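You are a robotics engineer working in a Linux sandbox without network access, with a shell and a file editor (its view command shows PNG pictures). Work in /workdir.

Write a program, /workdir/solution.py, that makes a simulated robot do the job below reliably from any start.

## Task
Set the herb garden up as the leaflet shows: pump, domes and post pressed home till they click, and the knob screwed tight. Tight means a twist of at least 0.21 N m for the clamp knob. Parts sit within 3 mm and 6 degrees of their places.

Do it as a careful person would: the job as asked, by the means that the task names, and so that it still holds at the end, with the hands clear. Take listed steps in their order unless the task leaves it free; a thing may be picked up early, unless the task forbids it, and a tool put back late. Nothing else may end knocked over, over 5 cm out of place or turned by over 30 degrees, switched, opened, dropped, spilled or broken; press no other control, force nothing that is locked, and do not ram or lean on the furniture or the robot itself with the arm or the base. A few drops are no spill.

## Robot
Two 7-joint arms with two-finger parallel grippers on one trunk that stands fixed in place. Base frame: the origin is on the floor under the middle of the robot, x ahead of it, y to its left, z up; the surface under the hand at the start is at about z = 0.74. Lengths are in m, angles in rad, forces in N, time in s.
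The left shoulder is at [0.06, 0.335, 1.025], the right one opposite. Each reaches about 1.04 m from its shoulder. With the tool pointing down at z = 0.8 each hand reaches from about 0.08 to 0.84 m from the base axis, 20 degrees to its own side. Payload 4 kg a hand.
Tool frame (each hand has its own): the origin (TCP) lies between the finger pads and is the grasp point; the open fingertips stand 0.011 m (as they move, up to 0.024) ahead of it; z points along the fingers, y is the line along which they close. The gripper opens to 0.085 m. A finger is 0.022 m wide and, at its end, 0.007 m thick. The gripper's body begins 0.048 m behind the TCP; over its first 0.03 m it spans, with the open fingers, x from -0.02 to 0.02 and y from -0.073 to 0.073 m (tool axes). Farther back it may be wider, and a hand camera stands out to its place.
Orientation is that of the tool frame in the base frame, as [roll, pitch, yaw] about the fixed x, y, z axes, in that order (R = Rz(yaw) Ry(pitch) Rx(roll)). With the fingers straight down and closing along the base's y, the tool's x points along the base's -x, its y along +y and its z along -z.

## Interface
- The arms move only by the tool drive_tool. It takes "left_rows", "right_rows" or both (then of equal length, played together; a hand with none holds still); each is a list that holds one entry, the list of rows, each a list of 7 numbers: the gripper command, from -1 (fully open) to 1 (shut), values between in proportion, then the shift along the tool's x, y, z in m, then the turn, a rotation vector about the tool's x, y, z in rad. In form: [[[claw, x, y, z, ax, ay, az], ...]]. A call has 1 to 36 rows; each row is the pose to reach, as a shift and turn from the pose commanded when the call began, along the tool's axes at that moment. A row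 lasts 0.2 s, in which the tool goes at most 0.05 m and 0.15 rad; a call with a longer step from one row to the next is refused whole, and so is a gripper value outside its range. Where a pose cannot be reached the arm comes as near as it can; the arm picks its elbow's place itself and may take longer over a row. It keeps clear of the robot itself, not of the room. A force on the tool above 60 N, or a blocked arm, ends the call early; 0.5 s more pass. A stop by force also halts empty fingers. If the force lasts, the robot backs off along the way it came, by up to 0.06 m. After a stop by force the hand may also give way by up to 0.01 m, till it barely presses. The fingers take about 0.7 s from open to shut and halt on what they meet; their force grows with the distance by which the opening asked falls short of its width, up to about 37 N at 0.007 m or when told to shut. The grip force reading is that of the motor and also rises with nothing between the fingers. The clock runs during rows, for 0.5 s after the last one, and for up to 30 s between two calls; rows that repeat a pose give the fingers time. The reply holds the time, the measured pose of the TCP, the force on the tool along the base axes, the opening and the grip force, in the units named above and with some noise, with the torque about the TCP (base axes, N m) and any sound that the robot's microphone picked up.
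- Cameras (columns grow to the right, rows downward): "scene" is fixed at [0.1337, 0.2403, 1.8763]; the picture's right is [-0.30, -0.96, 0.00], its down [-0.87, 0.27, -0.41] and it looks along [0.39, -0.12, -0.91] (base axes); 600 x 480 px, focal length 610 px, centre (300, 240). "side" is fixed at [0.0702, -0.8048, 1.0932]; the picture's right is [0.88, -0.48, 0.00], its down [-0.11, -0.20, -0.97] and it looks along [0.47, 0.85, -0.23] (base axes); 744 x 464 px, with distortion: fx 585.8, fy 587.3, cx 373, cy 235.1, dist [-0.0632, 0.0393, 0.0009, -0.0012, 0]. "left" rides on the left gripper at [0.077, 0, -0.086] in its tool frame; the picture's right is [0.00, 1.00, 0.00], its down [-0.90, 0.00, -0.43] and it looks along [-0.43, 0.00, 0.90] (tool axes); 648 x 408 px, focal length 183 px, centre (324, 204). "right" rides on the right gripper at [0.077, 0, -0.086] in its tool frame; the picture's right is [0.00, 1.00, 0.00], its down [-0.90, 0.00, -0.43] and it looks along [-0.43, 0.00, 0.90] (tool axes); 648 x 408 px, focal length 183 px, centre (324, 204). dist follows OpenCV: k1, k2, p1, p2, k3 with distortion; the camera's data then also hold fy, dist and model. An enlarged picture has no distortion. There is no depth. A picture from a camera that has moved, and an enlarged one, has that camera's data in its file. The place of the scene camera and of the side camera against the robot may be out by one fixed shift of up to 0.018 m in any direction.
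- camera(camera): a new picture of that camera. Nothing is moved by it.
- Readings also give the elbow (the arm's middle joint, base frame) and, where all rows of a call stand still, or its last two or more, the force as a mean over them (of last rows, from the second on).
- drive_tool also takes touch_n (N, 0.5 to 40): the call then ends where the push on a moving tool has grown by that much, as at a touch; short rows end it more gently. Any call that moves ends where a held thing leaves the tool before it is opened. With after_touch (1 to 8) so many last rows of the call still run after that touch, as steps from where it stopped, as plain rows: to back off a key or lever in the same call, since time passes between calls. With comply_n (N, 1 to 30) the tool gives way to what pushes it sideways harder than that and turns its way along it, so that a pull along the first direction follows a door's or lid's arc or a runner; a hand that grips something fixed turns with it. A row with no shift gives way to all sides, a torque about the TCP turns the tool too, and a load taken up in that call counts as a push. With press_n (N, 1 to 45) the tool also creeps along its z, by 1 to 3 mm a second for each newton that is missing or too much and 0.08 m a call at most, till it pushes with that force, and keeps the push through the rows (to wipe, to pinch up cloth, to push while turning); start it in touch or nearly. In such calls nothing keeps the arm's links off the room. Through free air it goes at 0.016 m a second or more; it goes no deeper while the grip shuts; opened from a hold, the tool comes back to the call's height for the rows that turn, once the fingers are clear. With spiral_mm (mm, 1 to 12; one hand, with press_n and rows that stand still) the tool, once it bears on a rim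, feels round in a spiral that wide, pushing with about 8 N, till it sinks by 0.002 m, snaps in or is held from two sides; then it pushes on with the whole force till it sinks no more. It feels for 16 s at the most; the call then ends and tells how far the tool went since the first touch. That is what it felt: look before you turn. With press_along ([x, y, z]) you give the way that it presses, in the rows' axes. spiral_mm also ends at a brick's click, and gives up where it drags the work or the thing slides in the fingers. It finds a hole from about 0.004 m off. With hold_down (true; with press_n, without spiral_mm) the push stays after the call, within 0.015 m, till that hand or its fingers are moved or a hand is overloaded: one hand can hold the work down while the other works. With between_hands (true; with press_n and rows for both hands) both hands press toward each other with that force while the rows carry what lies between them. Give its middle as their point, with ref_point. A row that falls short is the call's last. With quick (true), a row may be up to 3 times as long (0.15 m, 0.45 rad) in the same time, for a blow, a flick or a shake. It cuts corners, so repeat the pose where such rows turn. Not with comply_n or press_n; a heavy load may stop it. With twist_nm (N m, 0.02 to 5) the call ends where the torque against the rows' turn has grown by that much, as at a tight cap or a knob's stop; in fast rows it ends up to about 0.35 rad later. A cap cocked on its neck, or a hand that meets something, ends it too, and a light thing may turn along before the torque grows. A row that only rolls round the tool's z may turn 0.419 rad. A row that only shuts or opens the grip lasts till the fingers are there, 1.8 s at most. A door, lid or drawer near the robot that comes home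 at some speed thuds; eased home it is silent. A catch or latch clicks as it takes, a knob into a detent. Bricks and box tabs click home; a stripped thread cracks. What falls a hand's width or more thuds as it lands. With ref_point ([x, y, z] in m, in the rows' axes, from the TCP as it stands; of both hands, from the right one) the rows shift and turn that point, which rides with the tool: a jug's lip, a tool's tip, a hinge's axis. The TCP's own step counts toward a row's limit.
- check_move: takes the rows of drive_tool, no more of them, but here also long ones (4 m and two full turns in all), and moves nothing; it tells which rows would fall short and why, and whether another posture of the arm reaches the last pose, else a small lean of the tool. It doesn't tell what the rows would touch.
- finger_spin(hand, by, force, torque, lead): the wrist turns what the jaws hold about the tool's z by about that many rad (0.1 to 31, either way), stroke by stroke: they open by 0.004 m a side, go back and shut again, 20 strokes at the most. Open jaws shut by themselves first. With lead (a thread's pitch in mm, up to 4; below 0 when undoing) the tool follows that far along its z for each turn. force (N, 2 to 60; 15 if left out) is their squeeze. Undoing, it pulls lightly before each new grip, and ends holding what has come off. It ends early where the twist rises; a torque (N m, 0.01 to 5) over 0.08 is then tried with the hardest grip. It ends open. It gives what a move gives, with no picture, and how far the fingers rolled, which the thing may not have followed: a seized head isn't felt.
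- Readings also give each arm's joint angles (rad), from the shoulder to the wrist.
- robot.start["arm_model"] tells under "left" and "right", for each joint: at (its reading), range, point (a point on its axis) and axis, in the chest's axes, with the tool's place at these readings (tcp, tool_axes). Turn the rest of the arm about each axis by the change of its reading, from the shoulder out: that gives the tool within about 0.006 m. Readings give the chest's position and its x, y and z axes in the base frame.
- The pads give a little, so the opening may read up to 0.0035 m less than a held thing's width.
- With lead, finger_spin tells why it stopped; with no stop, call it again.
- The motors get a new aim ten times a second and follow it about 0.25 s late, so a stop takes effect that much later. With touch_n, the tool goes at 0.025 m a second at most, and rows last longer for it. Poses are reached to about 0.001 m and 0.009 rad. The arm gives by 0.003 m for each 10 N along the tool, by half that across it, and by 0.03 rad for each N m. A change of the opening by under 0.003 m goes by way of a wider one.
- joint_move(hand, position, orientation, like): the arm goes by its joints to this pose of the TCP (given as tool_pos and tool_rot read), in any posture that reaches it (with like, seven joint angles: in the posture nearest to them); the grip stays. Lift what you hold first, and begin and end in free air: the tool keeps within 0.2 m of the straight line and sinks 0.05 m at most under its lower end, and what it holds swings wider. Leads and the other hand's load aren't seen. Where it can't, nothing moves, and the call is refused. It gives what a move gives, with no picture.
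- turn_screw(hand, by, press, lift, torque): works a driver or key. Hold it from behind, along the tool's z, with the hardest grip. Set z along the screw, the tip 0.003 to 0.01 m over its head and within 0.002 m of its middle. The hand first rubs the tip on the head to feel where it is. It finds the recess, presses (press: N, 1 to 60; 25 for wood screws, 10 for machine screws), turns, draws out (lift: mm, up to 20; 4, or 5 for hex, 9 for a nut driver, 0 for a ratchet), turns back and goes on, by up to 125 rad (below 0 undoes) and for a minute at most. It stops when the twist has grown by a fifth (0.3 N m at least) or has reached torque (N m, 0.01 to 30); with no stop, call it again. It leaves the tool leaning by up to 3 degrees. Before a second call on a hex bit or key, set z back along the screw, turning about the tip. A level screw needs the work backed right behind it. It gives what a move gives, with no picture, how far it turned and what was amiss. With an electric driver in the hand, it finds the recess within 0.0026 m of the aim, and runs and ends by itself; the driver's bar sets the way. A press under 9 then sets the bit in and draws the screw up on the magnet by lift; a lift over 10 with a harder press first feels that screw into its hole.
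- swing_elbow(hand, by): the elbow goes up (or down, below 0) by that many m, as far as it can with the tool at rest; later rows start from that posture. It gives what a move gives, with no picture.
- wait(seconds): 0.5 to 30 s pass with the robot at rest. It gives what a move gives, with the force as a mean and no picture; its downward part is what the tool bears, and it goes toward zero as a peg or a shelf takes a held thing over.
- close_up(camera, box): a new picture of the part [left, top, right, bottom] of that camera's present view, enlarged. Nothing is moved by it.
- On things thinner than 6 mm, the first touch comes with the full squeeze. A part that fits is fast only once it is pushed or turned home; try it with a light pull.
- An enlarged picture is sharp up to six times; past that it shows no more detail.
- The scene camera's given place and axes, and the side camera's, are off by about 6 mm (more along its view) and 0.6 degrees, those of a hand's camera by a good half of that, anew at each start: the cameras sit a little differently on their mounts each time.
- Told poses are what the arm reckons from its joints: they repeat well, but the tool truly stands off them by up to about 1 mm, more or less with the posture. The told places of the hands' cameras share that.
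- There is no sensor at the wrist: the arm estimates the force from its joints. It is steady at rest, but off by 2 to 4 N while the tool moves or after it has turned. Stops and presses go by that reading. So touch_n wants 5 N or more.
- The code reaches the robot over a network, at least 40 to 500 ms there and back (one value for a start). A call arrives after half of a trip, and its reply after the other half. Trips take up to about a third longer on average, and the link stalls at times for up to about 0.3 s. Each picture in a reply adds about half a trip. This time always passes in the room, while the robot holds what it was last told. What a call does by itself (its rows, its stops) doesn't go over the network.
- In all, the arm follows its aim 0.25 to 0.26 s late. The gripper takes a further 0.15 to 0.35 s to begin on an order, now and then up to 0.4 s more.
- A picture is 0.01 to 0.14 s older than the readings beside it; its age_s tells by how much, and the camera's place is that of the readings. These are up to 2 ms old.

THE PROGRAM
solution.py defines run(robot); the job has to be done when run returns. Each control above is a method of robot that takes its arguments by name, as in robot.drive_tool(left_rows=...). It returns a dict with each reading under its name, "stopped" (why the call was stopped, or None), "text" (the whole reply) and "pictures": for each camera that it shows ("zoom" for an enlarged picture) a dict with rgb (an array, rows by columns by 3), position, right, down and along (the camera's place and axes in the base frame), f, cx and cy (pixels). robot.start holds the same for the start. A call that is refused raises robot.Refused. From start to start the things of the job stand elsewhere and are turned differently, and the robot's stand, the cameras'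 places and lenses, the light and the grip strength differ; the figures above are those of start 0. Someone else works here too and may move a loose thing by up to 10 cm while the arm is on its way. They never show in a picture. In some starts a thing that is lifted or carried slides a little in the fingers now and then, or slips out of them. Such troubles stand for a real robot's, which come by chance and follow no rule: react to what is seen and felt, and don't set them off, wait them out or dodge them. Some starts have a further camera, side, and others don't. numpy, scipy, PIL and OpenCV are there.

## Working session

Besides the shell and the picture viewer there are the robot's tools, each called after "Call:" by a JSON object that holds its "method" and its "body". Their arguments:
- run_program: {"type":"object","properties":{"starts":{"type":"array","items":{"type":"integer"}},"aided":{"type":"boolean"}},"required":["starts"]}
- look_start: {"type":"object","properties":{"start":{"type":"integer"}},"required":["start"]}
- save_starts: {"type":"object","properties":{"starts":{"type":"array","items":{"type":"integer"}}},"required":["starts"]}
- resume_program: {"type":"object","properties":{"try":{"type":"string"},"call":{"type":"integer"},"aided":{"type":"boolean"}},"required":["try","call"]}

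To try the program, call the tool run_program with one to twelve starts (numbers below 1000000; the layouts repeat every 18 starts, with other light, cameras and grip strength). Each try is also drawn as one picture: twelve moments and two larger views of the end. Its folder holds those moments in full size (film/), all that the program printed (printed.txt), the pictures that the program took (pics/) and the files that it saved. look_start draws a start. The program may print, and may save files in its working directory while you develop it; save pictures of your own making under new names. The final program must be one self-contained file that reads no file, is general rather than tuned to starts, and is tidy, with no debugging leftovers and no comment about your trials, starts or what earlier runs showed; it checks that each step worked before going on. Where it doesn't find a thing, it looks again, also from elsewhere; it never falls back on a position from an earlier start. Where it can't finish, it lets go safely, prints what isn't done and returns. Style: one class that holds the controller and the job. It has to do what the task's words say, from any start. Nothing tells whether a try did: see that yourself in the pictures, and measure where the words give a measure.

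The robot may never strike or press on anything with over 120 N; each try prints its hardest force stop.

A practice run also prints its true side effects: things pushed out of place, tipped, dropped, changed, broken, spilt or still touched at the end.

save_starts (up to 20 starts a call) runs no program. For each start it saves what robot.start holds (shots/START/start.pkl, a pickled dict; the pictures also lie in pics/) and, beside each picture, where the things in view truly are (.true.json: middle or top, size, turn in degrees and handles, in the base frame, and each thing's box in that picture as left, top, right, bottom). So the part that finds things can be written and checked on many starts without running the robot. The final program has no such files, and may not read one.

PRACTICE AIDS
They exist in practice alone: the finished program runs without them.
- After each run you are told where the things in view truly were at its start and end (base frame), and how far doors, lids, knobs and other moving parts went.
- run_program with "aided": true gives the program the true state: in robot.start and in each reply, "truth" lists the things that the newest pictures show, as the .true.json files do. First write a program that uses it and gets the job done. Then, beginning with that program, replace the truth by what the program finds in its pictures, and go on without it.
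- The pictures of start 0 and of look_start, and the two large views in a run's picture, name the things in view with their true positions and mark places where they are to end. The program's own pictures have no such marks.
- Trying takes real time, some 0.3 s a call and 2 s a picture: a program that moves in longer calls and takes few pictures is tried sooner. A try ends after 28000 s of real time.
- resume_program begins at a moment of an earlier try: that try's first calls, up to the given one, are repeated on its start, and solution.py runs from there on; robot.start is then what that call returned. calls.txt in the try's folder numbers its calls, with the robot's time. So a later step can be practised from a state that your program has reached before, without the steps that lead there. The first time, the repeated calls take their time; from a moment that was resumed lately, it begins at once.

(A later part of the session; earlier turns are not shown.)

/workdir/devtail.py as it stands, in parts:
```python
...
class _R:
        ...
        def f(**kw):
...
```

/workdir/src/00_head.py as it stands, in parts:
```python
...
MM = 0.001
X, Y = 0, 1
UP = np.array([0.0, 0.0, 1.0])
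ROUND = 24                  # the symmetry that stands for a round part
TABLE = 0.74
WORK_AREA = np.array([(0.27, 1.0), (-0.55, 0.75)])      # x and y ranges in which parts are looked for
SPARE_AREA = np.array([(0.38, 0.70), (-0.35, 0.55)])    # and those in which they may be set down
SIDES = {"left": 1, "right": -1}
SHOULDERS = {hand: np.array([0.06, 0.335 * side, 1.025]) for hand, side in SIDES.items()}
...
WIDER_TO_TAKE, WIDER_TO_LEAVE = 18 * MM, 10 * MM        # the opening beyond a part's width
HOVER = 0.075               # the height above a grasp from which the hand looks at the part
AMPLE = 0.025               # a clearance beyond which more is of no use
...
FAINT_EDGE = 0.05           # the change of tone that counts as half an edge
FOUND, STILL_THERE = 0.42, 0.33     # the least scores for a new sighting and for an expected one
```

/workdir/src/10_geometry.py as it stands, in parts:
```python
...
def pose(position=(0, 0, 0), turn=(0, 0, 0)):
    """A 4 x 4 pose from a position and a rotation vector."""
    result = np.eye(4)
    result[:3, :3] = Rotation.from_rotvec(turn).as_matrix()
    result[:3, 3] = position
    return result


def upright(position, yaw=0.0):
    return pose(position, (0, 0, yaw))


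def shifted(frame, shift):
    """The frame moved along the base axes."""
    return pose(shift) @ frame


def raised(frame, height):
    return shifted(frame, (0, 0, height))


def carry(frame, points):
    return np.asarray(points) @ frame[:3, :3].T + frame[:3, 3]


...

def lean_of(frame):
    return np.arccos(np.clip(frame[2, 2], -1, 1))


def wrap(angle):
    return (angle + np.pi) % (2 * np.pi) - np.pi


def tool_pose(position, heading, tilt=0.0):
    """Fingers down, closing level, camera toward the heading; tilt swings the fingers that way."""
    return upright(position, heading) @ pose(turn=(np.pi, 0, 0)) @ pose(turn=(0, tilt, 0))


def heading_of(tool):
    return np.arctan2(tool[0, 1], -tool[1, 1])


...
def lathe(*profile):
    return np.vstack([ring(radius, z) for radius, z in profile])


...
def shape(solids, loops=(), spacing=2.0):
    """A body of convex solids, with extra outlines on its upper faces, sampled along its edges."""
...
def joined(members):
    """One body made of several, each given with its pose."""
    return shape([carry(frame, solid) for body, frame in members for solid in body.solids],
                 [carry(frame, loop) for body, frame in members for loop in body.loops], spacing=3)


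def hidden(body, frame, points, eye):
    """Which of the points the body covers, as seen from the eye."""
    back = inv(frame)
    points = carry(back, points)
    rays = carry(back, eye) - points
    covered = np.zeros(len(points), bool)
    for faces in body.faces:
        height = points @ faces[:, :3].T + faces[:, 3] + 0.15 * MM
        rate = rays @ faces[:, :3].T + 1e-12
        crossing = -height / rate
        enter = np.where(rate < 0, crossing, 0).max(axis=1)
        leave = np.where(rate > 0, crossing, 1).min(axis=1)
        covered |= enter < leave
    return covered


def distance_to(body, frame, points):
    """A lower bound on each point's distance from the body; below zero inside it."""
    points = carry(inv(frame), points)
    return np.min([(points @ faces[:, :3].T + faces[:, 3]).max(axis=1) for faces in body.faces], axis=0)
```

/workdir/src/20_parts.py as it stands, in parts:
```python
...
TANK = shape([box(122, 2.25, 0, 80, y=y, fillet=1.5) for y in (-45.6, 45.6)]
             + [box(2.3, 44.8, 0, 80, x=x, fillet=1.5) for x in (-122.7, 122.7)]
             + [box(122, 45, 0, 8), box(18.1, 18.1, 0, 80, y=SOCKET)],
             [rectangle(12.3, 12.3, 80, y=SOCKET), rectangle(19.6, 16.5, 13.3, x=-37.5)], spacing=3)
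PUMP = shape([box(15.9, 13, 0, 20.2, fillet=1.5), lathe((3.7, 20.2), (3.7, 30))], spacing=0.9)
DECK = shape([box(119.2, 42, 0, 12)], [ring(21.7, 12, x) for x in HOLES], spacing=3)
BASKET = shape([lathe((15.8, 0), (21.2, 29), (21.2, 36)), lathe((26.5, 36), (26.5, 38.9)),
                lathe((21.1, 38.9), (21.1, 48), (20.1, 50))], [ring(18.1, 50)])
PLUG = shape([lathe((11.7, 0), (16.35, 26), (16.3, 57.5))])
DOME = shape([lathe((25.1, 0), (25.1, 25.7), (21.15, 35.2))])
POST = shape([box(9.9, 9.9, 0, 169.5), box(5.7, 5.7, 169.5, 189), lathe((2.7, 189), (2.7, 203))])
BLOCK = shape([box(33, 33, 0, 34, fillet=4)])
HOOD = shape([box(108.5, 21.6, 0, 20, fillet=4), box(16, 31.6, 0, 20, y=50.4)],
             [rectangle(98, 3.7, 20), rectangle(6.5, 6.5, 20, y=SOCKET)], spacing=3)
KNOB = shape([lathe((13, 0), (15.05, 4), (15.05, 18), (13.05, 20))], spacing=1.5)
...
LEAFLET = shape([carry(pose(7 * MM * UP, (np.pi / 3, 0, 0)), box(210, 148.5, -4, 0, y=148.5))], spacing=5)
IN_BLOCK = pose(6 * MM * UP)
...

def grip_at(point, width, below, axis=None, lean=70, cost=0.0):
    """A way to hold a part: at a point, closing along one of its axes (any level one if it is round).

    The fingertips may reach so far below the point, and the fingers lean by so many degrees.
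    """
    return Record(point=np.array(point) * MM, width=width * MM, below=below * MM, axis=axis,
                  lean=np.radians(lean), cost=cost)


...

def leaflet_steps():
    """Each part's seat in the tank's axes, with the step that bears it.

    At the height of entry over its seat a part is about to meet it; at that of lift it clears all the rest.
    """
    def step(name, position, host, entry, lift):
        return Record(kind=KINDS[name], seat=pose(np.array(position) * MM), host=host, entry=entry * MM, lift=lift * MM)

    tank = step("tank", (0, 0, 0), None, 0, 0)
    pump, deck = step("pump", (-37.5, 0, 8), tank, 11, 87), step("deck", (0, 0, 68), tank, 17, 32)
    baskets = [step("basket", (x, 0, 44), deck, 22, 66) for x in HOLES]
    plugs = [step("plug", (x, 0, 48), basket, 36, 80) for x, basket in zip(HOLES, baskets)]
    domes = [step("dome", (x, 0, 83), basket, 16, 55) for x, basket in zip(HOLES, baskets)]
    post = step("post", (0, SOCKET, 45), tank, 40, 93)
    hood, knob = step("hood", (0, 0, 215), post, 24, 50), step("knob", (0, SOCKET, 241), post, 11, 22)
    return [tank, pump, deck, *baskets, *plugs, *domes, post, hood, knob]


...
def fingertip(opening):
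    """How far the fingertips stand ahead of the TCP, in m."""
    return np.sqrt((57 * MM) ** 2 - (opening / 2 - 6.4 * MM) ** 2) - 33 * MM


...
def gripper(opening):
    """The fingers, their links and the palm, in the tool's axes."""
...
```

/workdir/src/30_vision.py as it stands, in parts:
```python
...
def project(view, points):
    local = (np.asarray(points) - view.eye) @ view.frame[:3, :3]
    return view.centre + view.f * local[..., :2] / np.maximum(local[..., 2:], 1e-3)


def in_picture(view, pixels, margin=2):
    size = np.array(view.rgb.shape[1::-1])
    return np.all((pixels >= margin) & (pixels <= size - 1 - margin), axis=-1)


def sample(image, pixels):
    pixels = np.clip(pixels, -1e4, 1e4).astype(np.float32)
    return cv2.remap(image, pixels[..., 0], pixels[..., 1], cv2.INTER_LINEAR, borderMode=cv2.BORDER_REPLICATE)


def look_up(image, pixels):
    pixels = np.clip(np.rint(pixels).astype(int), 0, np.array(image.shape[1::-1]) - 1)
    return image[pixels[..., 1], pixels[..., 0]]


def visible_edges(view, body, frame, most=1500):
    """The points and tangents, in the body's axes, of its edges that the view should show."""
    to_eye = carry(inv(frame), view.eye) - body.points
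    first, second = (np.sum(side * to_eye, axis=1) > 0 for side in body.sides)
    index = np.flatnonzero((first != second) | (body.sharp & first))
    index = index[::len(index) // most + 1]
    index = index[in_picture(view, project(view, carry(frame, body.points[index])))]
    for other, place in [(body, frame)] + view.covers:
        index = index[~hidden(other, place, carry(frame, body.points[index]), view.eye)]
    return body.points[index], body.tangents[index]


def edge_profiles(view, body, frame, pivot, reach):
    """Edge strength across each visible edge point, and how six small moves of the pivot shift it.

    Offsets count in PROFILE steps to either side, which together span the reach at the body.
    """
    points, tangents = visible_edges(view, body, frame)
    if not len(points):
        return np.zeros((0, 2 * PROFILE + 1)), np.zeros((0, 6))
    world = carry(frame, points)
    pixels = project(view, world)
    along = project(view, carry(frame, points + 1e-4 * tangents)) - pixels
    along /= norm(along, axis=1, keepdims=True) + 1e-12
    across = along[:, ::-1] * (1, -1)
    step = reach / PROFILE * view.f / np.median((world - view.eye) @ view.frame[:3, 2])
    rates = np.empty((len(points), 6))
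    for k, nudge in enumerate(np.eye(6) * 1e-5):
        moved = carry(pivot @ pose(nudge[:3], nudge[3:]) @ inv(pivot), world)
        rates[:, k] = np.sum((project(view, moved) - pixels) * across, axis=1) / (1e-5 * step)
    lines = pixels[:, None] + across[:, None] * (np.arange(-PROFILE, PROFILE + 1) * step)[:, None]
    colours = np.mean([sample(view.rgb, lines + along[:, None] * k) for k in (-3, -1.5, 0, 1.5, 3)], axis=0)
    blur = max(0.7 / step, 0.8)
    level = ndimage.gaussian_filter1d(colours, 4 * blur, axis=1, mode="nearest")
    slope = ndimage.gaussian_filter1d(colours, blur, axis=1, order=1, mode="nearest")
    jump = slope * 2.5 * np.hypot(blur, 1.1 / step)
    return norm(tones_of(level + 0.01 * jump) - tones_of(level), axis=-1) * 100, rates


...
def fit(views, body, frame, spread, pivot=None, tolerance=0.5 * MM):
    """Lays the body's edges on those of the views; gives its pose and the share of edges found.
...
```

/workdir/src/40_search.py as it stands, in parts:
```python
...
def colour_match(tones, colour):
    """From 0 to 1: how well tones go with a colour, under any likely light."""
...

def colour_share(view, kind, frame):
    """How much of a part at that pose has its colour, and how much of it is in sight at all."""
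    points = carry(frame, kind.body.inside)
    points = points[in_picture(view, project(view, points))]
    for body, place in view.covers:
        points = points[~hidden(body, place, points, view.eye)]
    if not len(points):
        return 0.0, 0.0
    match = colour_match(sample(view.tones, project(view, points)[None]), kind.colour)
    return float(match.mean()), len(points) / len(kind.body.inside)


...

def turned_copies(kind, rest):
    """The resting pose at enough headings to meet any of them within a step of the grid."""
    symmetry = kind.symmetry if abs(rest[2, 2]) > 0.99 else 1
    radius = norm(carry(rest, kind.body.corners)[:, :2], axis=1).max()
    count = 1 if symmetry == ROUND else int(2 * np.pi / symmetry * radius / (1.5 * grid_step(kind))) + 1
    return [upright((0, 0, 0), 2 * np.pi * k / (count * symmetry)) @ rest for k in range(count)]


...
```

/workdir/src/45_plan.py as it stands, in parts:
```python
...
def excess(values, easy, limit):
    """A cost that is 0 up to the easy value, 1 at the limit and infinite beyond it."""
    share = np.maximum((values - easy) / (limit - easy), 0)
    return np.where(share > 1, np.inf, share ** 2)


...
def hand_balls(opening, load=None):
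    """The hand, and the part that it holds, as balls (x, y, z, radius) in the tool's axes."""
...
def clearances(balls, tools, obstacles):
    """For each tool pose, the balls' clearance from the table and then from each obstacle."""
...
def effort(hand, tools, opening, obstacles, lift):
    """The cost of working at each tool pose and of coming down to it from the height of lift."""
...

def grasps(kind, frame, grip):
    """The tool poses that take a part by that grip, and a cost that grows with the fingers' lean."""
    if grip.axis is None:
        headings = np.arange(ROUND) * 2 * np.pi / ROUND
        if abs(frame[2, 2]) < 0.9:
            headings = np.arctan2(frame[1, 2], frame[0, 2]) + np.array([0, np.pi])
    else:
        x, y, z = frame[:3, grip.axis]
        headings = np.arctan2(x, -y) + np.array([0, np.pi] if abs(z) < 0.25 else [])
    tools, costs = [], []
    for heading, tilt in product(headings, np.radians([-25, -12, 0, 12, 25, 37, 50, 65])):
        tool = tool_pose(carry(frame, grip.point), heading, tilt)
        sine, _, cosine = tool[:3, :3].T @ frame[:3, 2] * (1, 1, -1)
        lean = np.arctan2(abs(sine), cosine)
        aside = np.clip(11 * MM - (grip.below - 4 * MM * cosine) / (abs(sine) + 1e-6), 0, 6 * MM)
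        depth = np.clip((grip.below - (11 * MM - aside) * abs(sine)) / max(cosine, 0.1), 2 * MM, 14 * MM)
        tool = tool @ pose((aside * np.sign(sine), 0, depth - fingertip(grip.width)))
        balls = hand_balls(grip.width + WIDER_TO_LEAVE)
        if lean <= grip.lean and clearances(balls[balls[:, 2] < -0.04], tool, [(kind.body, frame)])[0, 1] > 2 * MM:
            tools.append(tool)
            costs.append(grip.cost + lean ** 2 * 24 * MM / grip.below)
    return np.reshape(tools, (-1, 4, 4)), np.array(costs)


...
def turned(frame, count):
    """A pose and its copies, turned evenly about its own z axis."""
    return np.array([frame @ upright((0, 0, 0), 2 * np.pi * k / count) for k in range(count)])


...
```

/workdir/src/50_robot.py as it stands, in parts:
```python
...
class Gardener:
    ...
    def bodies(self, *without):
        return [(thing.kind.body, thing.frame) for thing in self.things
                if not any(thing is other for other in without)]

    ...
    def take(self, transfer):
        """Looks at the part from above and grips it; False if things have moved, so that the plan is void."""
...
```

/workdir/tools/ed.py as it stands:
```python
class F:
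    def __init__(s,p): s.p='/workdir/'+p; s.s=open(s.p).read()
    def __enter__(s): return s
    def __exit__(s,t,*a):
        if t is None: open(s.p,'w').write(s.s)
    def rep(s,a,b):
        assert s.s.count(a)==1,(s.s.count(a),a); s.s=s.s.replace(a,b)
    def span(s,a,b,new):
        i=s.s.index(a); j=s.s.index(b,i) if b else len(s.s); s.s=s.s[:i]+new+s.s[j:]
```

```bash
cd /workdir && python tools/sum.py 017 | cut -c1-330 | head -50; ls runs/017_start6; cat runs/017_start6/truth.json | head -c 900
```

```text
== 017_start1
  pull pump deck basket basket basket plug plug plug dome dome dome pull post hood*2 knob END left [] tight True cpu 50
== 017_start2
  pump deck basket basket basket plug plug plug dome dome dome pull post hood knob END left [] tight True cpu 47
== 017_start3
  TRUTH {post: 1} (post,[0.797,0.27,0.847],0,0.746)
 pump@ deck basket basket basket plug plug plug dome dome dome pull 
  #284 the fingers did not get hold of the post TRUTH {post: 1} (post,[0.797,0.27,0.847],0,0.746)
 post hood knob END left [] tight True cpu 56
== 017_start5
  pump deck basket basket basket plug plug plug dome dome dome pull 
  #256 the post slipped out of the fingers dt 1.8 d [0, 0, 76] 
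  #257 the left hand did not get through: stopped in row 1 (left hand): the held thing left the tool; the commanded pose is now the measured one TRUTH {post: 1} (post,[0.764,0.263,0.767],104,0.733)
 
  #273 the fingers did not get hold of the post TRUTH {post: 1} (post,[0.764,0.263,0.767],104,0.733)
 
  #289 the fingers did not get hold of the post TRUTH {post: 1} (post,[0.764,0.263,0.767],104,0.733)
 
  #305 the fingers did not get hold of the post TRUTH {post: 1} (post,[0.764,0.263,0.767],104,0.733)
 
  #321 the fingers did not get hold of the post TRUTH {post: 1} (post,[0.764,0.263,0.767],104,0.733)
 
  #337 the fingers did not get hold of the post TRUTH {post: 1} (post,[0.764,0.263,0.767],104,0.733)
 
  #353 the fingers did not get hold of the post TRUTH {post: 1} (post,[0.764,0.263,0.767],104,0.733)
 
  #369 the fingers did not get hold of the post TRUTH {post: 1} (post,[0.764,0.263,0.767],104,0.733)
 
  #385 the fingers did not get hold of the post TRUTH {post: 1} (post,[0.764,0.263,0.767],104,0.733)
 
  #401 the fingers did not get hold of the post TRUTH {post: 1} (post,[0.764,0.263,0.767],104,0.733)
 
  #417 the fingers did not get hold of the post TRUTH {post: 1} (post,[0.764,0.263,0.767],104,0.733)
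 
  #433 the fingers did not get hold of the post END left ['post', 'hood', 'knob'] tight False cpu 69
== 017_start6
  pump deck basket basket basket 
  #129 the plug slipped out of the fingers dt 4.5 d [118, 89, 127] TRUTH {plug: 1} (plug,[0.472,-0.159,0.769],0,0.74) (plug,[0.351,-0.256,0.757],90,0.734) (plug,[0.651,-0.117,0.769],0,0.74)
 moved? moved? 
  #151 the fingers did not get hold of the plug TRUTH {plug: 1} (plug,[0.472,-0.159,0.769],0,0.74) (plug,[0.351,-0.256,0.757],90,0.734) (plug,[0.651,-0.117,0.769],0,0.74)
 moved? 
  #171 the fingers did not get hold of the plug TRUTH {plug: 1} (plug,[0.472,-0.159,0.769],0,0.74) (plug,[0.351,-0.256,0.757],90,0.734) (plug,[0.651,-0.117,0.769],0,0.74)
 moved? moved? 
  #193 the fingers did not get hold of the plug TRUTH {plug: 1} (plug,[0.472,-0.159,0.769],0,0.74) (plug,[0.351,-0.256,0.757],90,0.734) (plug,[0.651,-0.117,0.769],0,0.74)
 moved? 
  #213 the fingers did not get hold of the plug TRUTH {plug: 1} (plug,[0.472,-0.159,0.769],0,0.74) (plug,[0.351,-0.256,0.757],90,0.734) (plug,[0.651,-0.117,0.769],0,0.74)
 moved? 
  #233 the fingers did not get hold of the plug TRUTH {plug: 1} (plug,[0.472,-0.159,0.769],0,0.74) (plug,[0.351,-0.256,0.757],90,0.734) (plug,[0.651,-0.117,0.769],0,0.74)
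 moved? moved? 
  #255 the fingers did not get hold of the plug TRUTH {plug: 1} (plug,[0.472,-0.159,0.769],0,0.74) (plug,[0.351,-0.256,0.757],90,0.734) (plug,[0.651,-0.117,0.769],0,0.74)
calls.txt
dev.pkl
film
film.png
log.txt
pics
printed.txt
solution.pycat: runs/017_start6/truth.json: No such file or directory
```

```bash
cd /workdir && python - <<'E'
import re,glob,collections
S=collections.defaultdict(list); H=collections.defaultdict(list); L=collections.defaultdict(list)
for r in sorted(glob.glob('runs/01[567]*')):
    first=None; lines=open(r+'/log.txt').read().split('\n'); slip=False
    for l in lines:
        if 'slipped' in l: slip=True
        m=re.match(r'\s+search (.*) pic (\d+) (.*)',l)
        if m and not slip: S[m[1]]+=re.findall(r'(\d\.\d\d)\[',m[3])
        m=re.match(r'\s+settle (\w+) pic (\d+) (\S+)',l)
        if m and not slip: H[m[1]].append(m[3])
        m=re.match(r'\s+PLAN (\w+).*tilt (\S+)>(\S+)',l)
        if m: L[m[1]].append(int(m[2]))
import numpy as np
for k in S: print('search',k,len(S[k]),sorted(S[k])[:8],np.median(np.float32(S[k])))
for k in H: print('settle',k,len(H[k]),sorted(H[k])[:14],np.median(np.float32(H[k])))
for k in L: print(k,sorted(collections.Counter(L[k]).items()))
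E
grep -h -B1 -A0 "Setback.*slipped" runs/016*/log.txt runs/017*/log.txt | sed -e 's/ q \[[^]]*\]//' | cut -c1-230; python tools/sum.py 016 | grep slipped | cut -c1-200;  python tools/sum.py 017_start8 | grep slipped | cut -c1-200
```

```text
search leaflet 20 ['0.64', '0.66', '0.67', '0.67', '0.68', '0.69', '0.69', '0.72'] 0.745
search tank 80 ['0.52', '0.58', '0.60', '0.61', '0.61', '0.63', '0.64', '0.64'] 0.735
search deck 10 ['0.77', '0.80', '0.82', '0.83', '0.84', '0.86', '0.88', '0.89'] 0.85
search hood 10 ['0.83', '0.83', '0.84', '0.89', '0.89', '0.90', '0.90', '0.91'] 0.895
search pump 11 ['0.78', '0.80', '0.81', '0.83', '0.83', '0.83', '0.84', '0.86'] 0.83
search knob 10 ['0.65', '0.66', '0.66', '0.69', '0.71', '0.73', '0.73', '0.74'] 0.72
search basket 30 ['0.70', '0.70', '0.71', '0.72', '0.73', '0.73', '0.74', '0.74'] 0.775
search dome 30 ['0.57', '0.59', '0.62', '0.67', '0.68', '0.68', '0.71', '0.72'] 0.77
search plug 31 ['0.80', '0.80', '0.80', '0.80', '0.81', '0.81', '0.85', '0.87'] 0.9
search packed post 11 ['0.51', '0.56', '0.65', '0.66', '0.68', '0.68', '0.71', '0.71'] 0.68
settle deck 14 ['0.81', '0.81', '0.82', '0.82', '0.82', '0.82', '0.83', '0.84', '0.87', '0.88', '0.89', '0.90', '0.94', '0.94'] 0.835
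settle hood 13 ['0.72', '0.75', '0.81', '0.82', '0.83', '0.83', '0.84', '0.91', '0.92', '0.92', '0.93', '0.93', '0.93'] 0.84
settle pump 12 ['0.73', '0.76', '0.77', '0.78', '0.79', '0.83', '0.86', '0.88', '0.90', '0.91', '0.91', '0.93'] 0.845
settle tank 123 ['0.59', '0.64', '0.65', '0.66', '0.67', '0.67', '0.68', '0.68', '0.69', '0.69', '0.69', '0.70', '0.70', '0.70'] 0.77
settle dome 81 ['0.56', '0.58', '0.66', '0.67', '0.67', '0.68', '0.69', '0.69', '0.70', '0.70', '0.70', '0.71', '0.71', '0.71'] 0.82
settle basket 51 ['0.62', '0.69', '0.70', '0.70', '0.71', '0.71', '0.72', '0.72', '0.72', '0.72', '0.72', '0.73', '0.73', '0.74'] 0.77
settle knob 46 ['0.66', '0.67', '0.67', '0.68', '0.69', '0.71', '0.71', '0.72', '0.73', '0.73', '0.73', '0.73', '0.74', '0.74'] 0.765
settle plug 67 ['0.79', '0.79', '0.80', '0.80', '0.81', '0.83', '0.83', '0.84', '0.84', '0.85', '0.85', '0.85', '0.85', '0.86'] 0.89
pump [(-12, 2), (0, 4), (12, 6)]
deck [(0, 12)]
basket [(0, 9), (12, 14), (25, 4), (37, 1)]
plug [(0, 6), (12, 68), (25, 7)]
dome [(0, 2), (12, 13), (25, 4), (37, 2)]
tank [(0, 4), (12, 4), (25, 2)]
post [(12, 12), (25, 5), (37, 2)]
hood [(0, 2), (12, 4), (37, 1)]
knob [(0, 2), (12, 2), (25, 2), (37, 1)]
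      #277 t592.9 l drive 5  [0.7627, 0.4294, 0.8408] F [0.0, -0.2, -1.3] w 0.0 stopped in row 5 (left hand): the held thing left the tool
Setback: the hood slipped out of the fingers
--
      #60 t148.2 r drive 4  [0.4097, 0.0398, 0.8413] F [0.4, 1.9, -1.7] w 0.0 stopped in row 1 (right hand): the held thing left the tool
Setback: the pump slipped out of the fingers
--
      #93 t212.5 l drive 12  [0.6213, 0.2727, 0.864] F [-0.5, -0.4, -0.7] w 0.0 heard: thud stopped in row 10 (left hand): the held thing left the tool
Setback: the deck slipped out of the fingers
--
      #125 t279.8 l drive 6  [0.5179, -0.2509, 0.8752] F [-0.2, -0.3, 1.3] w 0.0 stopped in row 6 (left hand): the held thing left the tool
Setback: the basket slipped out of the fingers
--
      #256 t590.5 l drive 6  [0.8542, 0.2738, 0.9938] F [-0.9, -0.5, -0.5] w 0.0
Setback: the post slipped out of the fingers
--
      #129 t291.7 l drive 17  [0.4928, -0.1657, 0.9409] F [3.1, 2.4, -0.6] w 0.0 heard: thud stopped in row 9 (left hand): the held thing left the tool
Setback: the plug slipped out of the fingers
--
      #58 t153.7 l drive 6  [0.4043, 0.4599, 0.8398] F [-2.0, 0.0, 0.8] w 0.0 stopped in row 6 (left hand): the held thing left the tool
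Setback: the deck slipped out of the fingers
--
      #166 t391.1 l drive 18  [0.6209, 0.0155, 0.9403] F [1.3, 2.1, 0.2] w 0.0 heard: thud stopped in row 12 (left hand): the held thing left the tool
Setback: the plug slipped out of the fingers
  #277 the hood slipped out of the fingers dt 2.0 d [0, 0, 76] hood@@ knob@ END left [] tight True cpu 55
  #60 the pump slipped out of the fingers dt 5.6 d [-140, -76, 75] pump@ 
  #93 the deck slipped out of the fingers dt 4.7 d [141, -111, 100] deck@ 
  #125 the basket slipped out of the fingers dt 2.1 d [-1, 0, 72] END left ['basket', 'basket', 'basket', 'plug', 'plug', 'plug', 'dome', 'dome', 'dome', 'post', 'hood', 'knob'] tight False cpu 39
  #58 the deck slipped out of the fingers dt 2.4 d [0, 0, 75] TRUTH {deck: 1} (deck,[0.408,0.429,0.746],0,0.74)
  #166 the plug slipped out of the fingers dt 5.2 d [59, 211, 128] TRUTH {plug: 1} (plug,[0.626,0.108,0.817],0,0.788) (plug,[0.745,0.048,0.769],0,0.74) (plug,[0.587,-0.129,0.757],90,0.736)
```

```bash
cd /workdir && cp -r src src_ctx3
cat > /tmp/e1.py <<'E'
import sys; sys.path.insert(0,'/workdir/tools')
from ed import F
with F('src/00_head.py') as f:
    f.rep('X, Y = 0, 1','X, Y, Z = 0, 1, 2')
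    f.rep('FOUND, STILL_THERE = 0.42, 0.33     # the least scores for a new sighting and for an expected one',
          'SURE, FOUND, STILL_THERE = 0.6, 0.45, 0.33      # the least scores: in one view, in three, where expected')
with F('src/10_geometry.py') as f:
    f.span('def tool_pose','def heading_of','''def tool_pose(position, heading, tilt=0.0, bank=0.0):
    """Fingers down, camera toward the heading; tilt swings the fingers that way, bank sideways."""
    return upright(position, heading) @ pose(turn=(np.pi + bank, 0, 0)) @ pose(turn=(0, tilt, 0))


''')
    f.span('def lean_of','def wrap','''def stands(frame):
    return frame[2, 2] > 0.99


''')
    f.span('def hidden','def distance_to','''def first_hits(bodies, starts, ends):
    """The share of the way from each start to its end at which a body is met; 1 where none is."""
    starts, ends = np.broadcast_arrays(starts, ends)
    shares = np.ones(len(starts))
    for body, frame in bodies:
        points, rays = carry(inv(frame), starts), (ends - starts) @ frame[:3, :3]
        near = np.flatnonzero(norm(np.cross(body.middle - points, rays), axis=1) < body.radius * norm(rays, axis=1))
        for faces in body.faces if len(near) else ():
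            height = points[near] @ faces[:, :3].T + faces[:, 3] + 0.15 * MM
            rate = rays[near] @ faces[:, :3].T + 1e-12
            crossing = -height / rate
            enter = np.where(rate < 0, crossing, 0).max(axis=1)
            leave = np.where(rate > 0, crossing, 1).min(axis=1)
            shares[near] = np.minimum(shares[near], np.where(enter < leave, enter, 1))
    return shares


def in_sight(points, bodies, eye):
    """Which of the points can be seen from the eye, past the bodies."""
    return first_hits(bodies, points, eye) == 1


def grid(area, step, z=0.0):
    return np.array(list(product(*(np.arange(low, high, step) for low, high in area), [z]))).reshape(-1, 3)


''')
with F('src/20_parts.py') as f:
    f.span('def grip_at','def leaflet_steps','''def grip_at(point, width, below, axis=None, lean=180, cost=0.0):
    """A way to hold a part: at a point, closing along one of its axes (any across it if it is round).

    The fingertips may reach so far below the point, and the fingers lean by so many degrees.
    """
    return Record(point=np.array(point) * MM, width=width * MM, below=below * MM, axis=axis,
                  lean=np.radians(lean), cost=cost)


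def kind_of(name, body, colour=None, symmetry=1, count=1, grips=(), falls=(), clicks=False, sure=SURE):
    """A kind of thing. Its falls are the turns about x and y, in degrees, with which it may lie when dropped."""
    rests = []
    for turn in [(0, 0), *falls]:
        frame = pose(turn=np.radians([*turn, 0]))
        x, y, _ = carry(frame, body.middle)
        rests.append(shifted(frame, (-x, -y, TABLE - carry(frame, body.corners)[:, 2].min())))
    return Record(name=name, body=body, colour=colour, symmetry=symmetry, count=count, grips=grips,
                  rests=rests, clicks=clicks, sure=sure)


PACKED_POST = kind_of("packed post", joined([(BLOCK, np.eye(4)), (POST, IN_BLOCK)]), symmetry=4)
EMPTY_BLOCK = kind_of("block", BLOCK)
KINDS = {kind.name: kind for kind in [          # in the order in which they are looked for
    kind_of("leaflet", LEAFLET, "pale", sure=FOUND),
    kind_of("tank", TANK, "pale", sure=FOUND,
            grips=[grip_at((0, 70, 68), 36.6, 10, X, 70, 0.5),
                   *(grip_at((x, y, 72), 4.7, 8, Y, 70) for x, y in ((0, -45.6), (-40, 45.6), (40, 45.6))),
                   *(grip_at((x, 0, 76), 4.7, 6, X, 30) for x in (-122.6, 122.6))]),
    kind_of("deck", DECK, "green", 2, grips=[grip_at((x, 0, 7), 34.9, 5.5, X, 8) for x in (-38, 38)]),
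    kind_of("hood", HOOD, "pale",
            grips=[grip_at((0, 37, 10), 32, 8, X, 40),
                   *(grip_at((x, 0, 10), 44, 8, Y, 55, abs(x) / 60) for x in (-60, -32, 32, 60))]),
    kind_of("pump", PUMP, "blue", 2, clicks=True, falls=[(90, 0), (0, 90), (133, 0), (0, 141)],
            grips=[grip_at((0, 0, 15), 32, 7, X), grip_at((0, 0, 12), 26, 9, Y)]),
    kind_of("knob", KNOB, "green", ROUND, falls=[(0, 90)], grips=[grip_at((0, 0, 11), 30.3, 8)]),
    kind_of("basket", BASKET, "dark", ROUND, 3, falls=[(0, 73.4), (0, 180)],
            grips=[grip_at((0, 0, 45), 41.8, 6), grip_at((0, 0, 37.5), 53, 25, cost=1.5)]),
    kind_of("dome", DOME, "pale", ROUND, 3, clicks=True, falls=[(0, 90), (0, 180)],
            grips=[grip_at((0, 0, 17), 50.6, 11)]),
    kind_of("plug", PLUG, "dark", ROUND, 3, falls=[(0, 90), (0, 180)],
            grips=[grip_at((0, 0, 53), 32.5, 5), grip_at((0, 0, 40), 32.5, 25, cost=1),
                   grip_at((0, 0, 28.8), 57.7, 25, Z, cost=3)]),
    kind_of("post", POST, None, 4, clicks=True, falls=[(0, 90 + 7 * k) for k in (0, 1, -1, 2, -2, 3, -3, 4, -4)],
            grips=[grip_at((0, 0, z), 20, 12, axis, cost=(158 - z) / 25) for z in (158, 105, 50) for axis in (X, Y)])]}
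ELBOW_ROOM = shape([lathe((100, -50), (100, 50))], spacing=20)


''')
with F('src/30_vision.py') as f:
    f.span('def look_up','def visible_edges','')
    f.rep('''    for other, place in [(body, frame)] + view.covers:
        index = index[~hidden(other, place, carry(frame, body.points[index]), view.eye)]
''','''    index = index[in_sight(carry(frame, body.points[index]), [(body, frame)] + view.covers, view.eye)]
''')
with F('src/40_search.py') as f:
    f.span('def colour_share',None,'''def colour_share(views, kind, frame):
    """How much of a part at that pose has its colour, and how much of it is in sight at all."""
    points, matches = carry(frame, kind.body.inside), []
    for view in views:
        pixels = project(view, points)
        seen = in_picture(view, pixels) & in_sight(points, view.covers, view.eye)
        matches += list(colour_match(sample(view.tones, pixels[None])[0, seen], kind.colour))
    return sum(matches) / max(len(matches), 1), len(matches) / len(points) / len(views)


def free_depths(view):
    """For each pixel, how far the view reaches before one of its covers ends it."""
    height, width = view.rgb.shape[:2]
    pixels = np.stack(np.meshgrid(np.arange(1.5, width, 4), np.arange(1.5, height, 4)), axis=-1)
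    rays = np.dstack([(pixels - view.centre) / view.f, np.ones(pixels.shape[:2])])
    depths = 2 * first_hits(view.covers, view.eye, carry(view.frame, 2 * rays.reshape(-1, 3)))
    depths = cv2.erode(np.float32(depths.reshape(pixels.shape[:2])), np.ones((3, 3)), borderValue=-1)
    return cv2.resize(depths + 0.015, (width, height), interpolation=cv2.INTER_NEAREST)


def edge_fields(view, reach):
    """For eight directions: how clear an edge across it, and not one of a cover, lies within reach of each pixel."""
    right, down = (cv2.Sobel(view.tones, cv2.CV_32F, k, 1 - k, scale=0.4) for k in (1, 0))
    xx, yy, xy = (np.sum(a * b, axis=-1) for a, b in ((right, right), (down, down), (right, down)))
    marks = (xx + yy) / (xx + yy + 4 * FAINT_EDGE ** 2 + 6 * np.median(xx + yy))
    for body, frame in view.covers:
        for pixel in project(view, carry(frame, visible_edges(view, body, frame)[0])):
            cv2.circle(marks, np.rint(pixel).astype(int).tolist(), 2, 0, -1)
    angles = np.arctan2(2 * xy, xx - yy)
    disc = cv2.getStructuringElement(cv2.MORPH_ELLIPSE, (2 * int(0.7 * reach) + 1,) * 2)
    fields = [cv2.dilate(marks * np.maximum(np.cos(angles - k * np.pi / 4), 0) ** 2, disc) for k in range(8)]
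    fields = np.array([cv2.GaussianBlur(field, (0, 0), 0.4 * reach) for field in fields])
    return fields - 0.5 * fields.mean(axis=0)


def chart_of(view, kind, spots, step):
    """A view made ready for trying a kind of part at many spots: its covers give way to a map of depths."""
    distance = norm(spots.mean(axis=0) + TABLE * UP - view.eye)
    return Record(**{**vars(view), "covers": []}, depths=free_depths(view), cell=0.2 * distance,
                  tint=colour_match(view.tones, kind.colour),
                  fields=edge_fields(view, max(0.6 * step * view.f / distance, 1.5)))


def chart_pixels(chart, spots, points):
    """For each spot and each point shifted by it: its index in the flattened picture, and whether it shows."""
    height, width = chart.depths.shape
    first, second = (np.float32(part @ chart.frame[:3, :3]).T for part in (spots - chart.eye, points))
    x, y, z = first[:, :, None] + second[:, None, :]
    scale = np.float32(chart.f) / np.maximum(z, np.float32(MM))
    columns = np.clip(x * scale + np.float32(chart.centre[0] + 0.5), 0, width - 1).astype(np.int32)
    rows = np.clip(y * scale + np.float32(chart.centre[1] + 0.5), 0, height - 1).astype(np.int32)
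    pixels = rows * width + columns
    return pixels, z < chart.depths.take(pixels)


def coloured_spots(charts, points, spots, needed):
    """The spots by which the points can be shifted so that enough of them show, with the right colour."""
    matched = seen = np.zeros(len(spots))
    for chart in charts:
        pixels, shown = chart_pixels(chart, spots, points)
        matched, seen = matched + (chart.tint.take(pixels) * shown).mean(axis=1), seen + shown.mean(axis=1)
    return spots[(seen >= needed * len(charts)) & (matched > (needed + 0.2) * seen)]


def outline_scores(charts, body, frame, spots):
    """How well the body's outline meets edges when it is shifted to each of the spots."""
    met, seen = np.zeros((2, len(spots)))
    for chart in charts:
        cells = np.floor(spots[:, :2] / chart.cell) @ (1, 1000)
        for members in (cells == k for k in np.unique(cells)):
            middle = shifted(frame, spots[members].mean(axis=0))
            points, tangents = visible_edges(chart, body, middle, most=120)
            if len(points) >= 10:
                x, y = picture_directions(chart, middle, points, tangents).T
                directions = np.rint(np.arctan2(x, -y) * 8 / np.pi).astype(int) % 8
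                pixels, shown = chart_pixels(chart, spots[members], carry(frame, points))
                met[members] += np.mean(chart.fields.take(directions * chart.depths.size + pixels) * shown, axis=1)
                seen[members] += shown.mean(axis=1)
    return met / np.maximum(seen, 0.7 * len(charts))


def grid_step(kind):
    return max(5 * MM, kind.body.radius / 14)


def turned_copies(kind, rest):
    """The resting pose at enough headings to meet any of them within a step of the grid."""
    if kind.name == "leaflet":      # it faces the robot
        return [upright((0, 0, 0), yaw) @ rest for yaw in np.radians(np.arange(-120, -59, 5))]
    symmetry = kind.symmetry if abs(rest[2, 2]) > 0.99 else 1
    radius = norm(carry(rest, kind.body.corners)[:, :2], axis=1).max()
    count = 1 if symmetry == ROUND else int(2 * np.pi / symmetry * radius / (1.5 * grid_step(kind))) + 1
    return [upright((0, 0, 0), 2 * np.pi * k / (count * symmetry)) @ rest for k in range(count)]


def area_round(middle, reach):
    return np.clip(np.add.outer(middle[:2], (-reach, reach)), WORK_AREA[:, :1], WORK_AREA[:, 1:])


def spaced_best(places, scores, count, gap):
    """The indices of the highest scores, leaving out places beside a better one."""
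    scores, best = np.array(scores), []
    while len(best) < count and scores.max(initial=0) > 0.05:
        best.append(scores.argmax())
        scores[norm(places - places[best[-1]], axis=1) < gap] = 0
    return best


def candidates(views, kind, area, count, fallen):
    """Rough poses, well apart and the likeliest first, of such a part within the area.

    It stands on the table; if it may have fallen, it rests in any way on whatever is beneath it.
    """
    step = grid_step(kind)
    spots = grid(area, step)
    if fallen:
        things = [(body, frame) for body, frame in views[0].covers if frame[2, 2] > 0]
        spots[:, 2] = 0.13 * (1 - first_hits(things, spots + (TABLE + 0.13) * UP, spots + TABLE * UP))
    middles = spots + carry(kind.rests[0], kind.body.middle)
    spots = spots[np.all([in_picture(view, project(view, middles)) for view in views], axis=0)]
    if not len(spots):
        return []
    charts, frames, scores = [chart_of(view, kind, spots, step) for view in views], [], []
    for rest in kind.rests if fallen else kind.rests[:1]:
        for frame in turned_copies(kind, rest):
            inside = carry(frame, kind.body.inside)
            left = coloured_spots(charts, inside, coloured_spots(charts, inside[:4], spots, 0.2), 0.35)
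            outlines = outline_scores(charts, kind.body, frame, left)
            for i in spaced_best(left, outlines, count, 2 * step):
                frames.append(shifted(frame, left[i]))
                scores.append(outlines[i])
    places = np.array([[*carry(frame, kind.body.middle), *2 * step * frame[:3, 2]] for frame in frames])
    return [frames[i] for i in spaced_best(places, scores, count, 2 * step)]


def settle(views, kind, frame, reach, whole=True, loose=False):
    """Fits a part by sliding and turning it a little where it rests, or in any way if it is loose.

    Gives its pose and a score up to 1.
    """
    turn = min(reach / kind.body.radius, 0.35)
    spin = 0 if kind.symmetry == ROUND and (loose or abs(frame[2, 2]) > 0.99) else turn
    pivot, spread = upright(carry(frame, kind.body.middle)), (reach, reach, 0, 0, 0, spin)
    if loose:
        spin = min(spin * kind.body.radius / norm(kind.body.half[:2]), 0.6)
        pivot, spread = frame @ pose(kind.body.middle), (reach, reach, reach, turn, turn, spin)
    tolerance = max(0.5 * MM, *(1.2 * norm(frame[:3, 3] - view.eye) / view.f for view in views))
    frame, score = fit(views, kind.body, frame, spread, pivot, tolerance)
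    share, seen = colour_share(views, kind, frame)
    return frame, score * min(share / 0.7, 1) * (min(seen / 0.5, 1) if whole else 1)


def search(views, kind, area, count=1, fallen=False):
    """The likeliest poses, up to count, of such parts within the area and clear of the covers, with their scores."""
    hits, reach = [], 1.5 * grid_step(kind)
    for frame in candidates(views, kind, area, 2 * count + (10 if fallen else 4), fallen):
        hits.append(settle(views, kind, frame, reach))
        if fallen and len(views) > 1:       # it may lean on something
            frame, score = settle(views, kind, frame, reach + 4 * MM, loose=True)
            hits.append((frame, score - 0.08))
    found, taken = [], list(views[0].covers)
    for frame, score in sorted(hits, key=lambda hit: -hit[1]):
        inside = carry(frame, kind.body.inside)
        if all(np.mean(distance_to(*other, inside) < -2 * MM) < (0.2 if fallen else 0.05) for other in taken):
            found.append((frame, score))
            taken.append((kind.body, frame))
    return found[:count]
''')
with F('src/30_vision.py') as f:
    f.rep('''    along = project(view, carry(frame, points + 1e-4 * tangents)) - pixels
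    along /= norm(along, axis=1, keepdims=True) + 1e-12
''','''    along = picture_directions(view, frame, points, tangents)
''')
    f.rep('''def edge_profiles''','''def picture_directions(view, frame, points, tangents):
    """The unit vectors along which edges run in the picture."""
    along = project(view, carry(frame, points + 1e-4 * tangents)) - project(view, carry(frame, points))
    return along / (norm(along, axis=1, keepdims=True) + 1e-12)


def edge_profiles''')
with F('src/45_plan.py') as f:
    f.span('def grasps','def turned','''def closing_axes(frame, grip):
    """The directions, none of them steep, along which the fingers may close for that grip."""
    if grip.axis is not None:
        axes = frame[None, :3, grip.axis]
    elif abs(frame[2, 2]) > 0.9:
        axes = turned(frame, ROUND)[:ROUND // 2, :3, Y]
    else:
        axes = np.cross([UP], frame[:3, 2]) / norm(frame[:2, 2])
    return [axis for axis in (*axes, *-axes) if abs(axis[2]) < 0.72]


def grasps(kind, frame, grip):
    """The tool poses that take a part by that grip, and a cost that grows with the fingers' lean."""
    floor = carry(frame, kind.body.corners)[:, 2].min() + 1.5 * MM
    balls = hand_balls(grip.width + WIDER_TO_LEAVE)
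    tools, costs = [], []
    for (x, y, z), tilt in product(closing_axes(frame, grip), np.radians([-50, -37, -25, -12, 0, 12, 25, 37, 50, 65])):
        tool = tool_pose(carry(frame, grip.point), np.arctan2(x, -y), tilt, -np.arcsin(z))
        sine, _, cosine = tool[:3, :3].T @ frame[:3, 2] * (1, 1, -1)
        lean = np.arccos(np.clip(cosine, -1, 1))
        aside, depth = 0, 10 * MM
        if cosine > 0.3:
            aside = np.clip(11 * MM - (grip.below - 4 * MM * cosine) / (abs(sine) + 1e-6), 0, 6 * MM)
            depth = np.clip((grip.below - (11 * MM - aside) * abs(sine)) / cosine, 2 * MM, 14 * MM)
        tool = tool @ pose((aside * np.sign(sine), 0, depth - fingertip(grip.width)))
        tool = raised(tool, max(floor - carry(tool, gripper(grip.width).corners)[:, 2].min(), 0))
        if lean <= grip.lean and clearances(balls[balls[:, 2] < -0.04], tool, [(kind.body, frame)])[0, 1] > 2 * MM:
            tools.append(tool)
            costs.append(grip.cost + 4 * z ** 2 + lean ** 2 * 24 * MM / grip.below)
    return np.reshape(tools, (-1, 4, 4)), np.array(costs)


def best_transfer(part, targets, obstacles, lift, surcharges=0.0):
    """The cheapest hand, grasp and target with which to bring a part to one of the target poses."""
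    options, best = [], None
    for grip in part.kind.grips:
        tools, own = grasps(part.kind, part.frame, grip)
        openings = grip.width + np.array([WIDER_TO_TAKE, WIDER_TO_LEAVE])
        for hand in SIDES:
            costs = own + np.array([effort(hand, tools, opening, obstacles, HOVER) for opening in openings]) + [[0], [2]]
            options += [Record(part=part, hand=hand, grip=grip, hold=inv(tool) @ part.frame,
                               opening=openings[pair.argmin()], cost=pair.min())
                        for pair, tool in zip(costs.T, tools) if np.isfinite(pair.min())]
    least = np.inf
    for option in sorted(options, key=lambda option: option.cost):
        if option.cost + np.min(surcharges) < least:
            costs = option.cost + surcharges + effort(option.hand, targets @ inv(option.hold),
                                                      option.grip.width + WIDER_TO_LEAVE, obstacles, lift)
            if costs.min() < least:
                best, least = option, costs.min()
                best.target, best.cost = targets[costs.argmin()], least
    return best


def spare_places(part, rest, obstacles):
    """Poses in which a part can rest on the table with room all round, each with a surcharge.

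    They are best within reach of both arms and near the part; if it is to lie, with its top away from the robot.
    """
    spots = grid(SPARE_AREA, 0.03)
    places = np.vstack([turned(pose(spot), 12) @ rest for spot in spots])
    outline = part.kind.body.points
    balls = np.pad(outline[::len(outline) // 80 + 1], ((0, 0), (0, 1)), constant_values=0.015)
    room = clearances(balls, places, obstacles)[:, 1:].min(axis=1, initial=AMPLE)
    farther = np.max([norm((spots - shoulder)[:, :2], axis=1) for shoulder in SHOULDERS.values()], axis=0)
    surcharges = np.repeat(20 * np.maximum(farther - 0.6, 0) + norm((spots - part.frame[:3, 3])[:, :2], axis=1), 12)
    surcharges += 2 * excess(room, AMPLE, 0) + 3 * (norm(rest[:2, 2]) - places[:, 0, 2])
    best = [i for i in np.argsort(surcharges)[:240] if np.isfinite(surcharges[i])]
    if not best:
        raise RuntimeError(f"there is no room to set the {part.kind.name} down")
    return places[best], surcharges[best]


''')
E
python /tmp/e1.py && python - <<'E'
import sys; sys.path.insert(0,'/workdir')
from dev import *
import time
# planning feasibility of righting for lying parts at various places/headings
for name in ('plug','basket','dome','knob','pump'):
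  k=KINDS[name]
  for ri in range(1,len(k.rests)):
    for spot in ((0.5,0,0),(0.36,-0.26,0),(0.8,0.1,0)):
        out=[]; t=time.time()
        for yaw in (range(0,360,90) if abs(k.rests[ri][2,2])<.99 else [0]):
            part=Record(kind=k,frame=upright(spot,np.radians(yaw))@k.rests[ri])
            for j in (0,1):
                P,S=spare_places(part,k.rests[j],[]); r=best_transfer(part,P,[],HOVER,S)
                if r: break
            if r:
                g=part.frame@inv(r.hold); e=r.target@inv(r.hold)
                out.append('%s%.1f z%.0f %.0f>%.0f'%('UL'[j],r.cost,r.grip.point[2]/MM,*np.degrees([np.arcsin(g[2,0]),np.arcsin(e[2,0])])))
            else: out.append('NONE')
        print(name,ri,spot[:2],' | '.join(out),'%.1fs'%(time.time()-t))
E
```

```text
plug 1 (0.5, 0) U3.3 z40 -25>65 | U2.7 z40 37>-53 | U2.7 z40 -37>53 | U2.7 z40 37>-53 0.5s
plug 1 (0.36, -0.26) U5.1 z40 -12>78 | U2.6 z40 37>-53 | U2.3 z40 50>-40 | U14.5 z53 0>90 0.4s
plug 1 (0.8, 0.1) L5.3 z40 25>25 | L5.9 z29 25>25 | U2.1 z40 50>-40 | L6.6 z29 -37>-37 0.7s
plug 2 (0.5, 0) L9.6 z40 -25>65 0.9s
plug 2 (0.36, -0.26) L8.7 z40 -37>53 0.7s
plug 2 (0.8, 0.1) NONE 0.5s
basket 1 (0.5, 0) U3.1 z38 -25>48 | U0.8 z45 -50>23 | U0.8 z45 -50>23 | U0.8 z45 -50>23 0.4s
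basket 1 (0.36, -0.26) U1.2 z45 -50>23 | U0.8 z45 -50>23 | U0.8 z45 -50>23 | U1.1 z45 -50>23 0.4s
basket 1 (0.8, 0.1) L4.8 z38 25>25 | NONE | U1.2 z45 -50>23 | NONE 0.6s
basket 2 (0.5, 0) NONE 1.2s
basket 2 (0.36, -0.26) L8.8 z38 -37>66 0.7s
basket 2 (0.8, 0.1) NONE 0.5s
dome 1 (0.5, 0) U3.8 z17 -25>65 | U1.8 z17 -50>40 | U1.8 z17 -50>40 | U1.8 z17 -50>40 0.3s
dome 1 (0.36, -0.26) L1.2 z17 -50>-50 | U1.9 z17 -50>40 | U1.9 z17 50>-40 | L1.1 z17 -50>-50 0.5s
dome 1 (0.8, 0.1) L8.7 z17 12>12 | NONE | U1.5 z17 65>-25 | NONE 0.5s
dome 2 (0.5, 0) L17.2 z17 -25>61 0.6s
dome 2 (0.36, -0.26) L14.7 z17 -37>50 0.4s
dome 2 (0.8, 0.1) NONE 0.3s
knob 1 (0.5, 0) U4.9 z11 -25>65 | U3.5 z11 -37>53 | U3.5 z11 -37>53 | U3.5 z11 -37>53 0.4s
knob 1 (0.36, -0.26) L2.7 z11 -37>-37 | U3.8 z11 -37>53 | U2.3 z11 50>-40 | L2.7 z11 -37>-37 0.5s
knob 1 (0.8, 0.1) L11.3 z11 12>12 | NONE | U1.7 z11 65>-25 | NONE 0.5s
pump 1 (0.5, 0) U3.9 z15 -37>53 | U5.5 z15 -25>65 | U3.9 z15 -37>53 | U3.8 z15 -37>53 0.4s
pump 1 (0.36, -0.26) L3.0 z15 -37>-37 | L3.0 z15 -37>-37 | U4.1 z15 -37>53 | U2.5 z15 50>-40 0.5s
pump 1 (0.8, 0.1) NONE | L12.6 z15 12>12 | NONE | U1.8 z15 65>-25 0.6s
pump 2 (0.5, 0) U4.5 z12 -25>65 | U3.2 z12 -37>53 | U3.2 z12 -37>53 | U3.2 z12 -37>53 0.3s
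pump 2 (0.36, -0.26) NONE | U3.5 z12 -37>53 | U2.1 z12 50>-40 | NONE 0.6s
pump 2 (0.8, 0.1) NONE | NONE | U1.7 z12 65>-25 | NONE 0.6s
pump 3 (0.5, 0) L9.6 z15 -37>6 | L12.3 z15 -25>18 | L9.6 z15 -37>6 | L9.6 z15 -37>6 0.7s
pump 3 (0.36, -0.26) L9.9 z15 -37>6 | L9.8 z15 -37>6 | L9.8 z15 -37>6 | L8.8 z15 50>7 0.7s
pump 3 (0.8, 0.1) NONE | L27.9 z15 25>68 | NONE | L7.1 z15 65>22 0.7s
pump 4 (0.5, 0) NONE | NONE | NONE | NONE 0.9s
pump 4 (0.36, -0.26) NONE | NONE | NONE | NONE 0.8s
pump 4 (0.8, 0.1) NONE | NONE | NONE | NONE 0.7s
```

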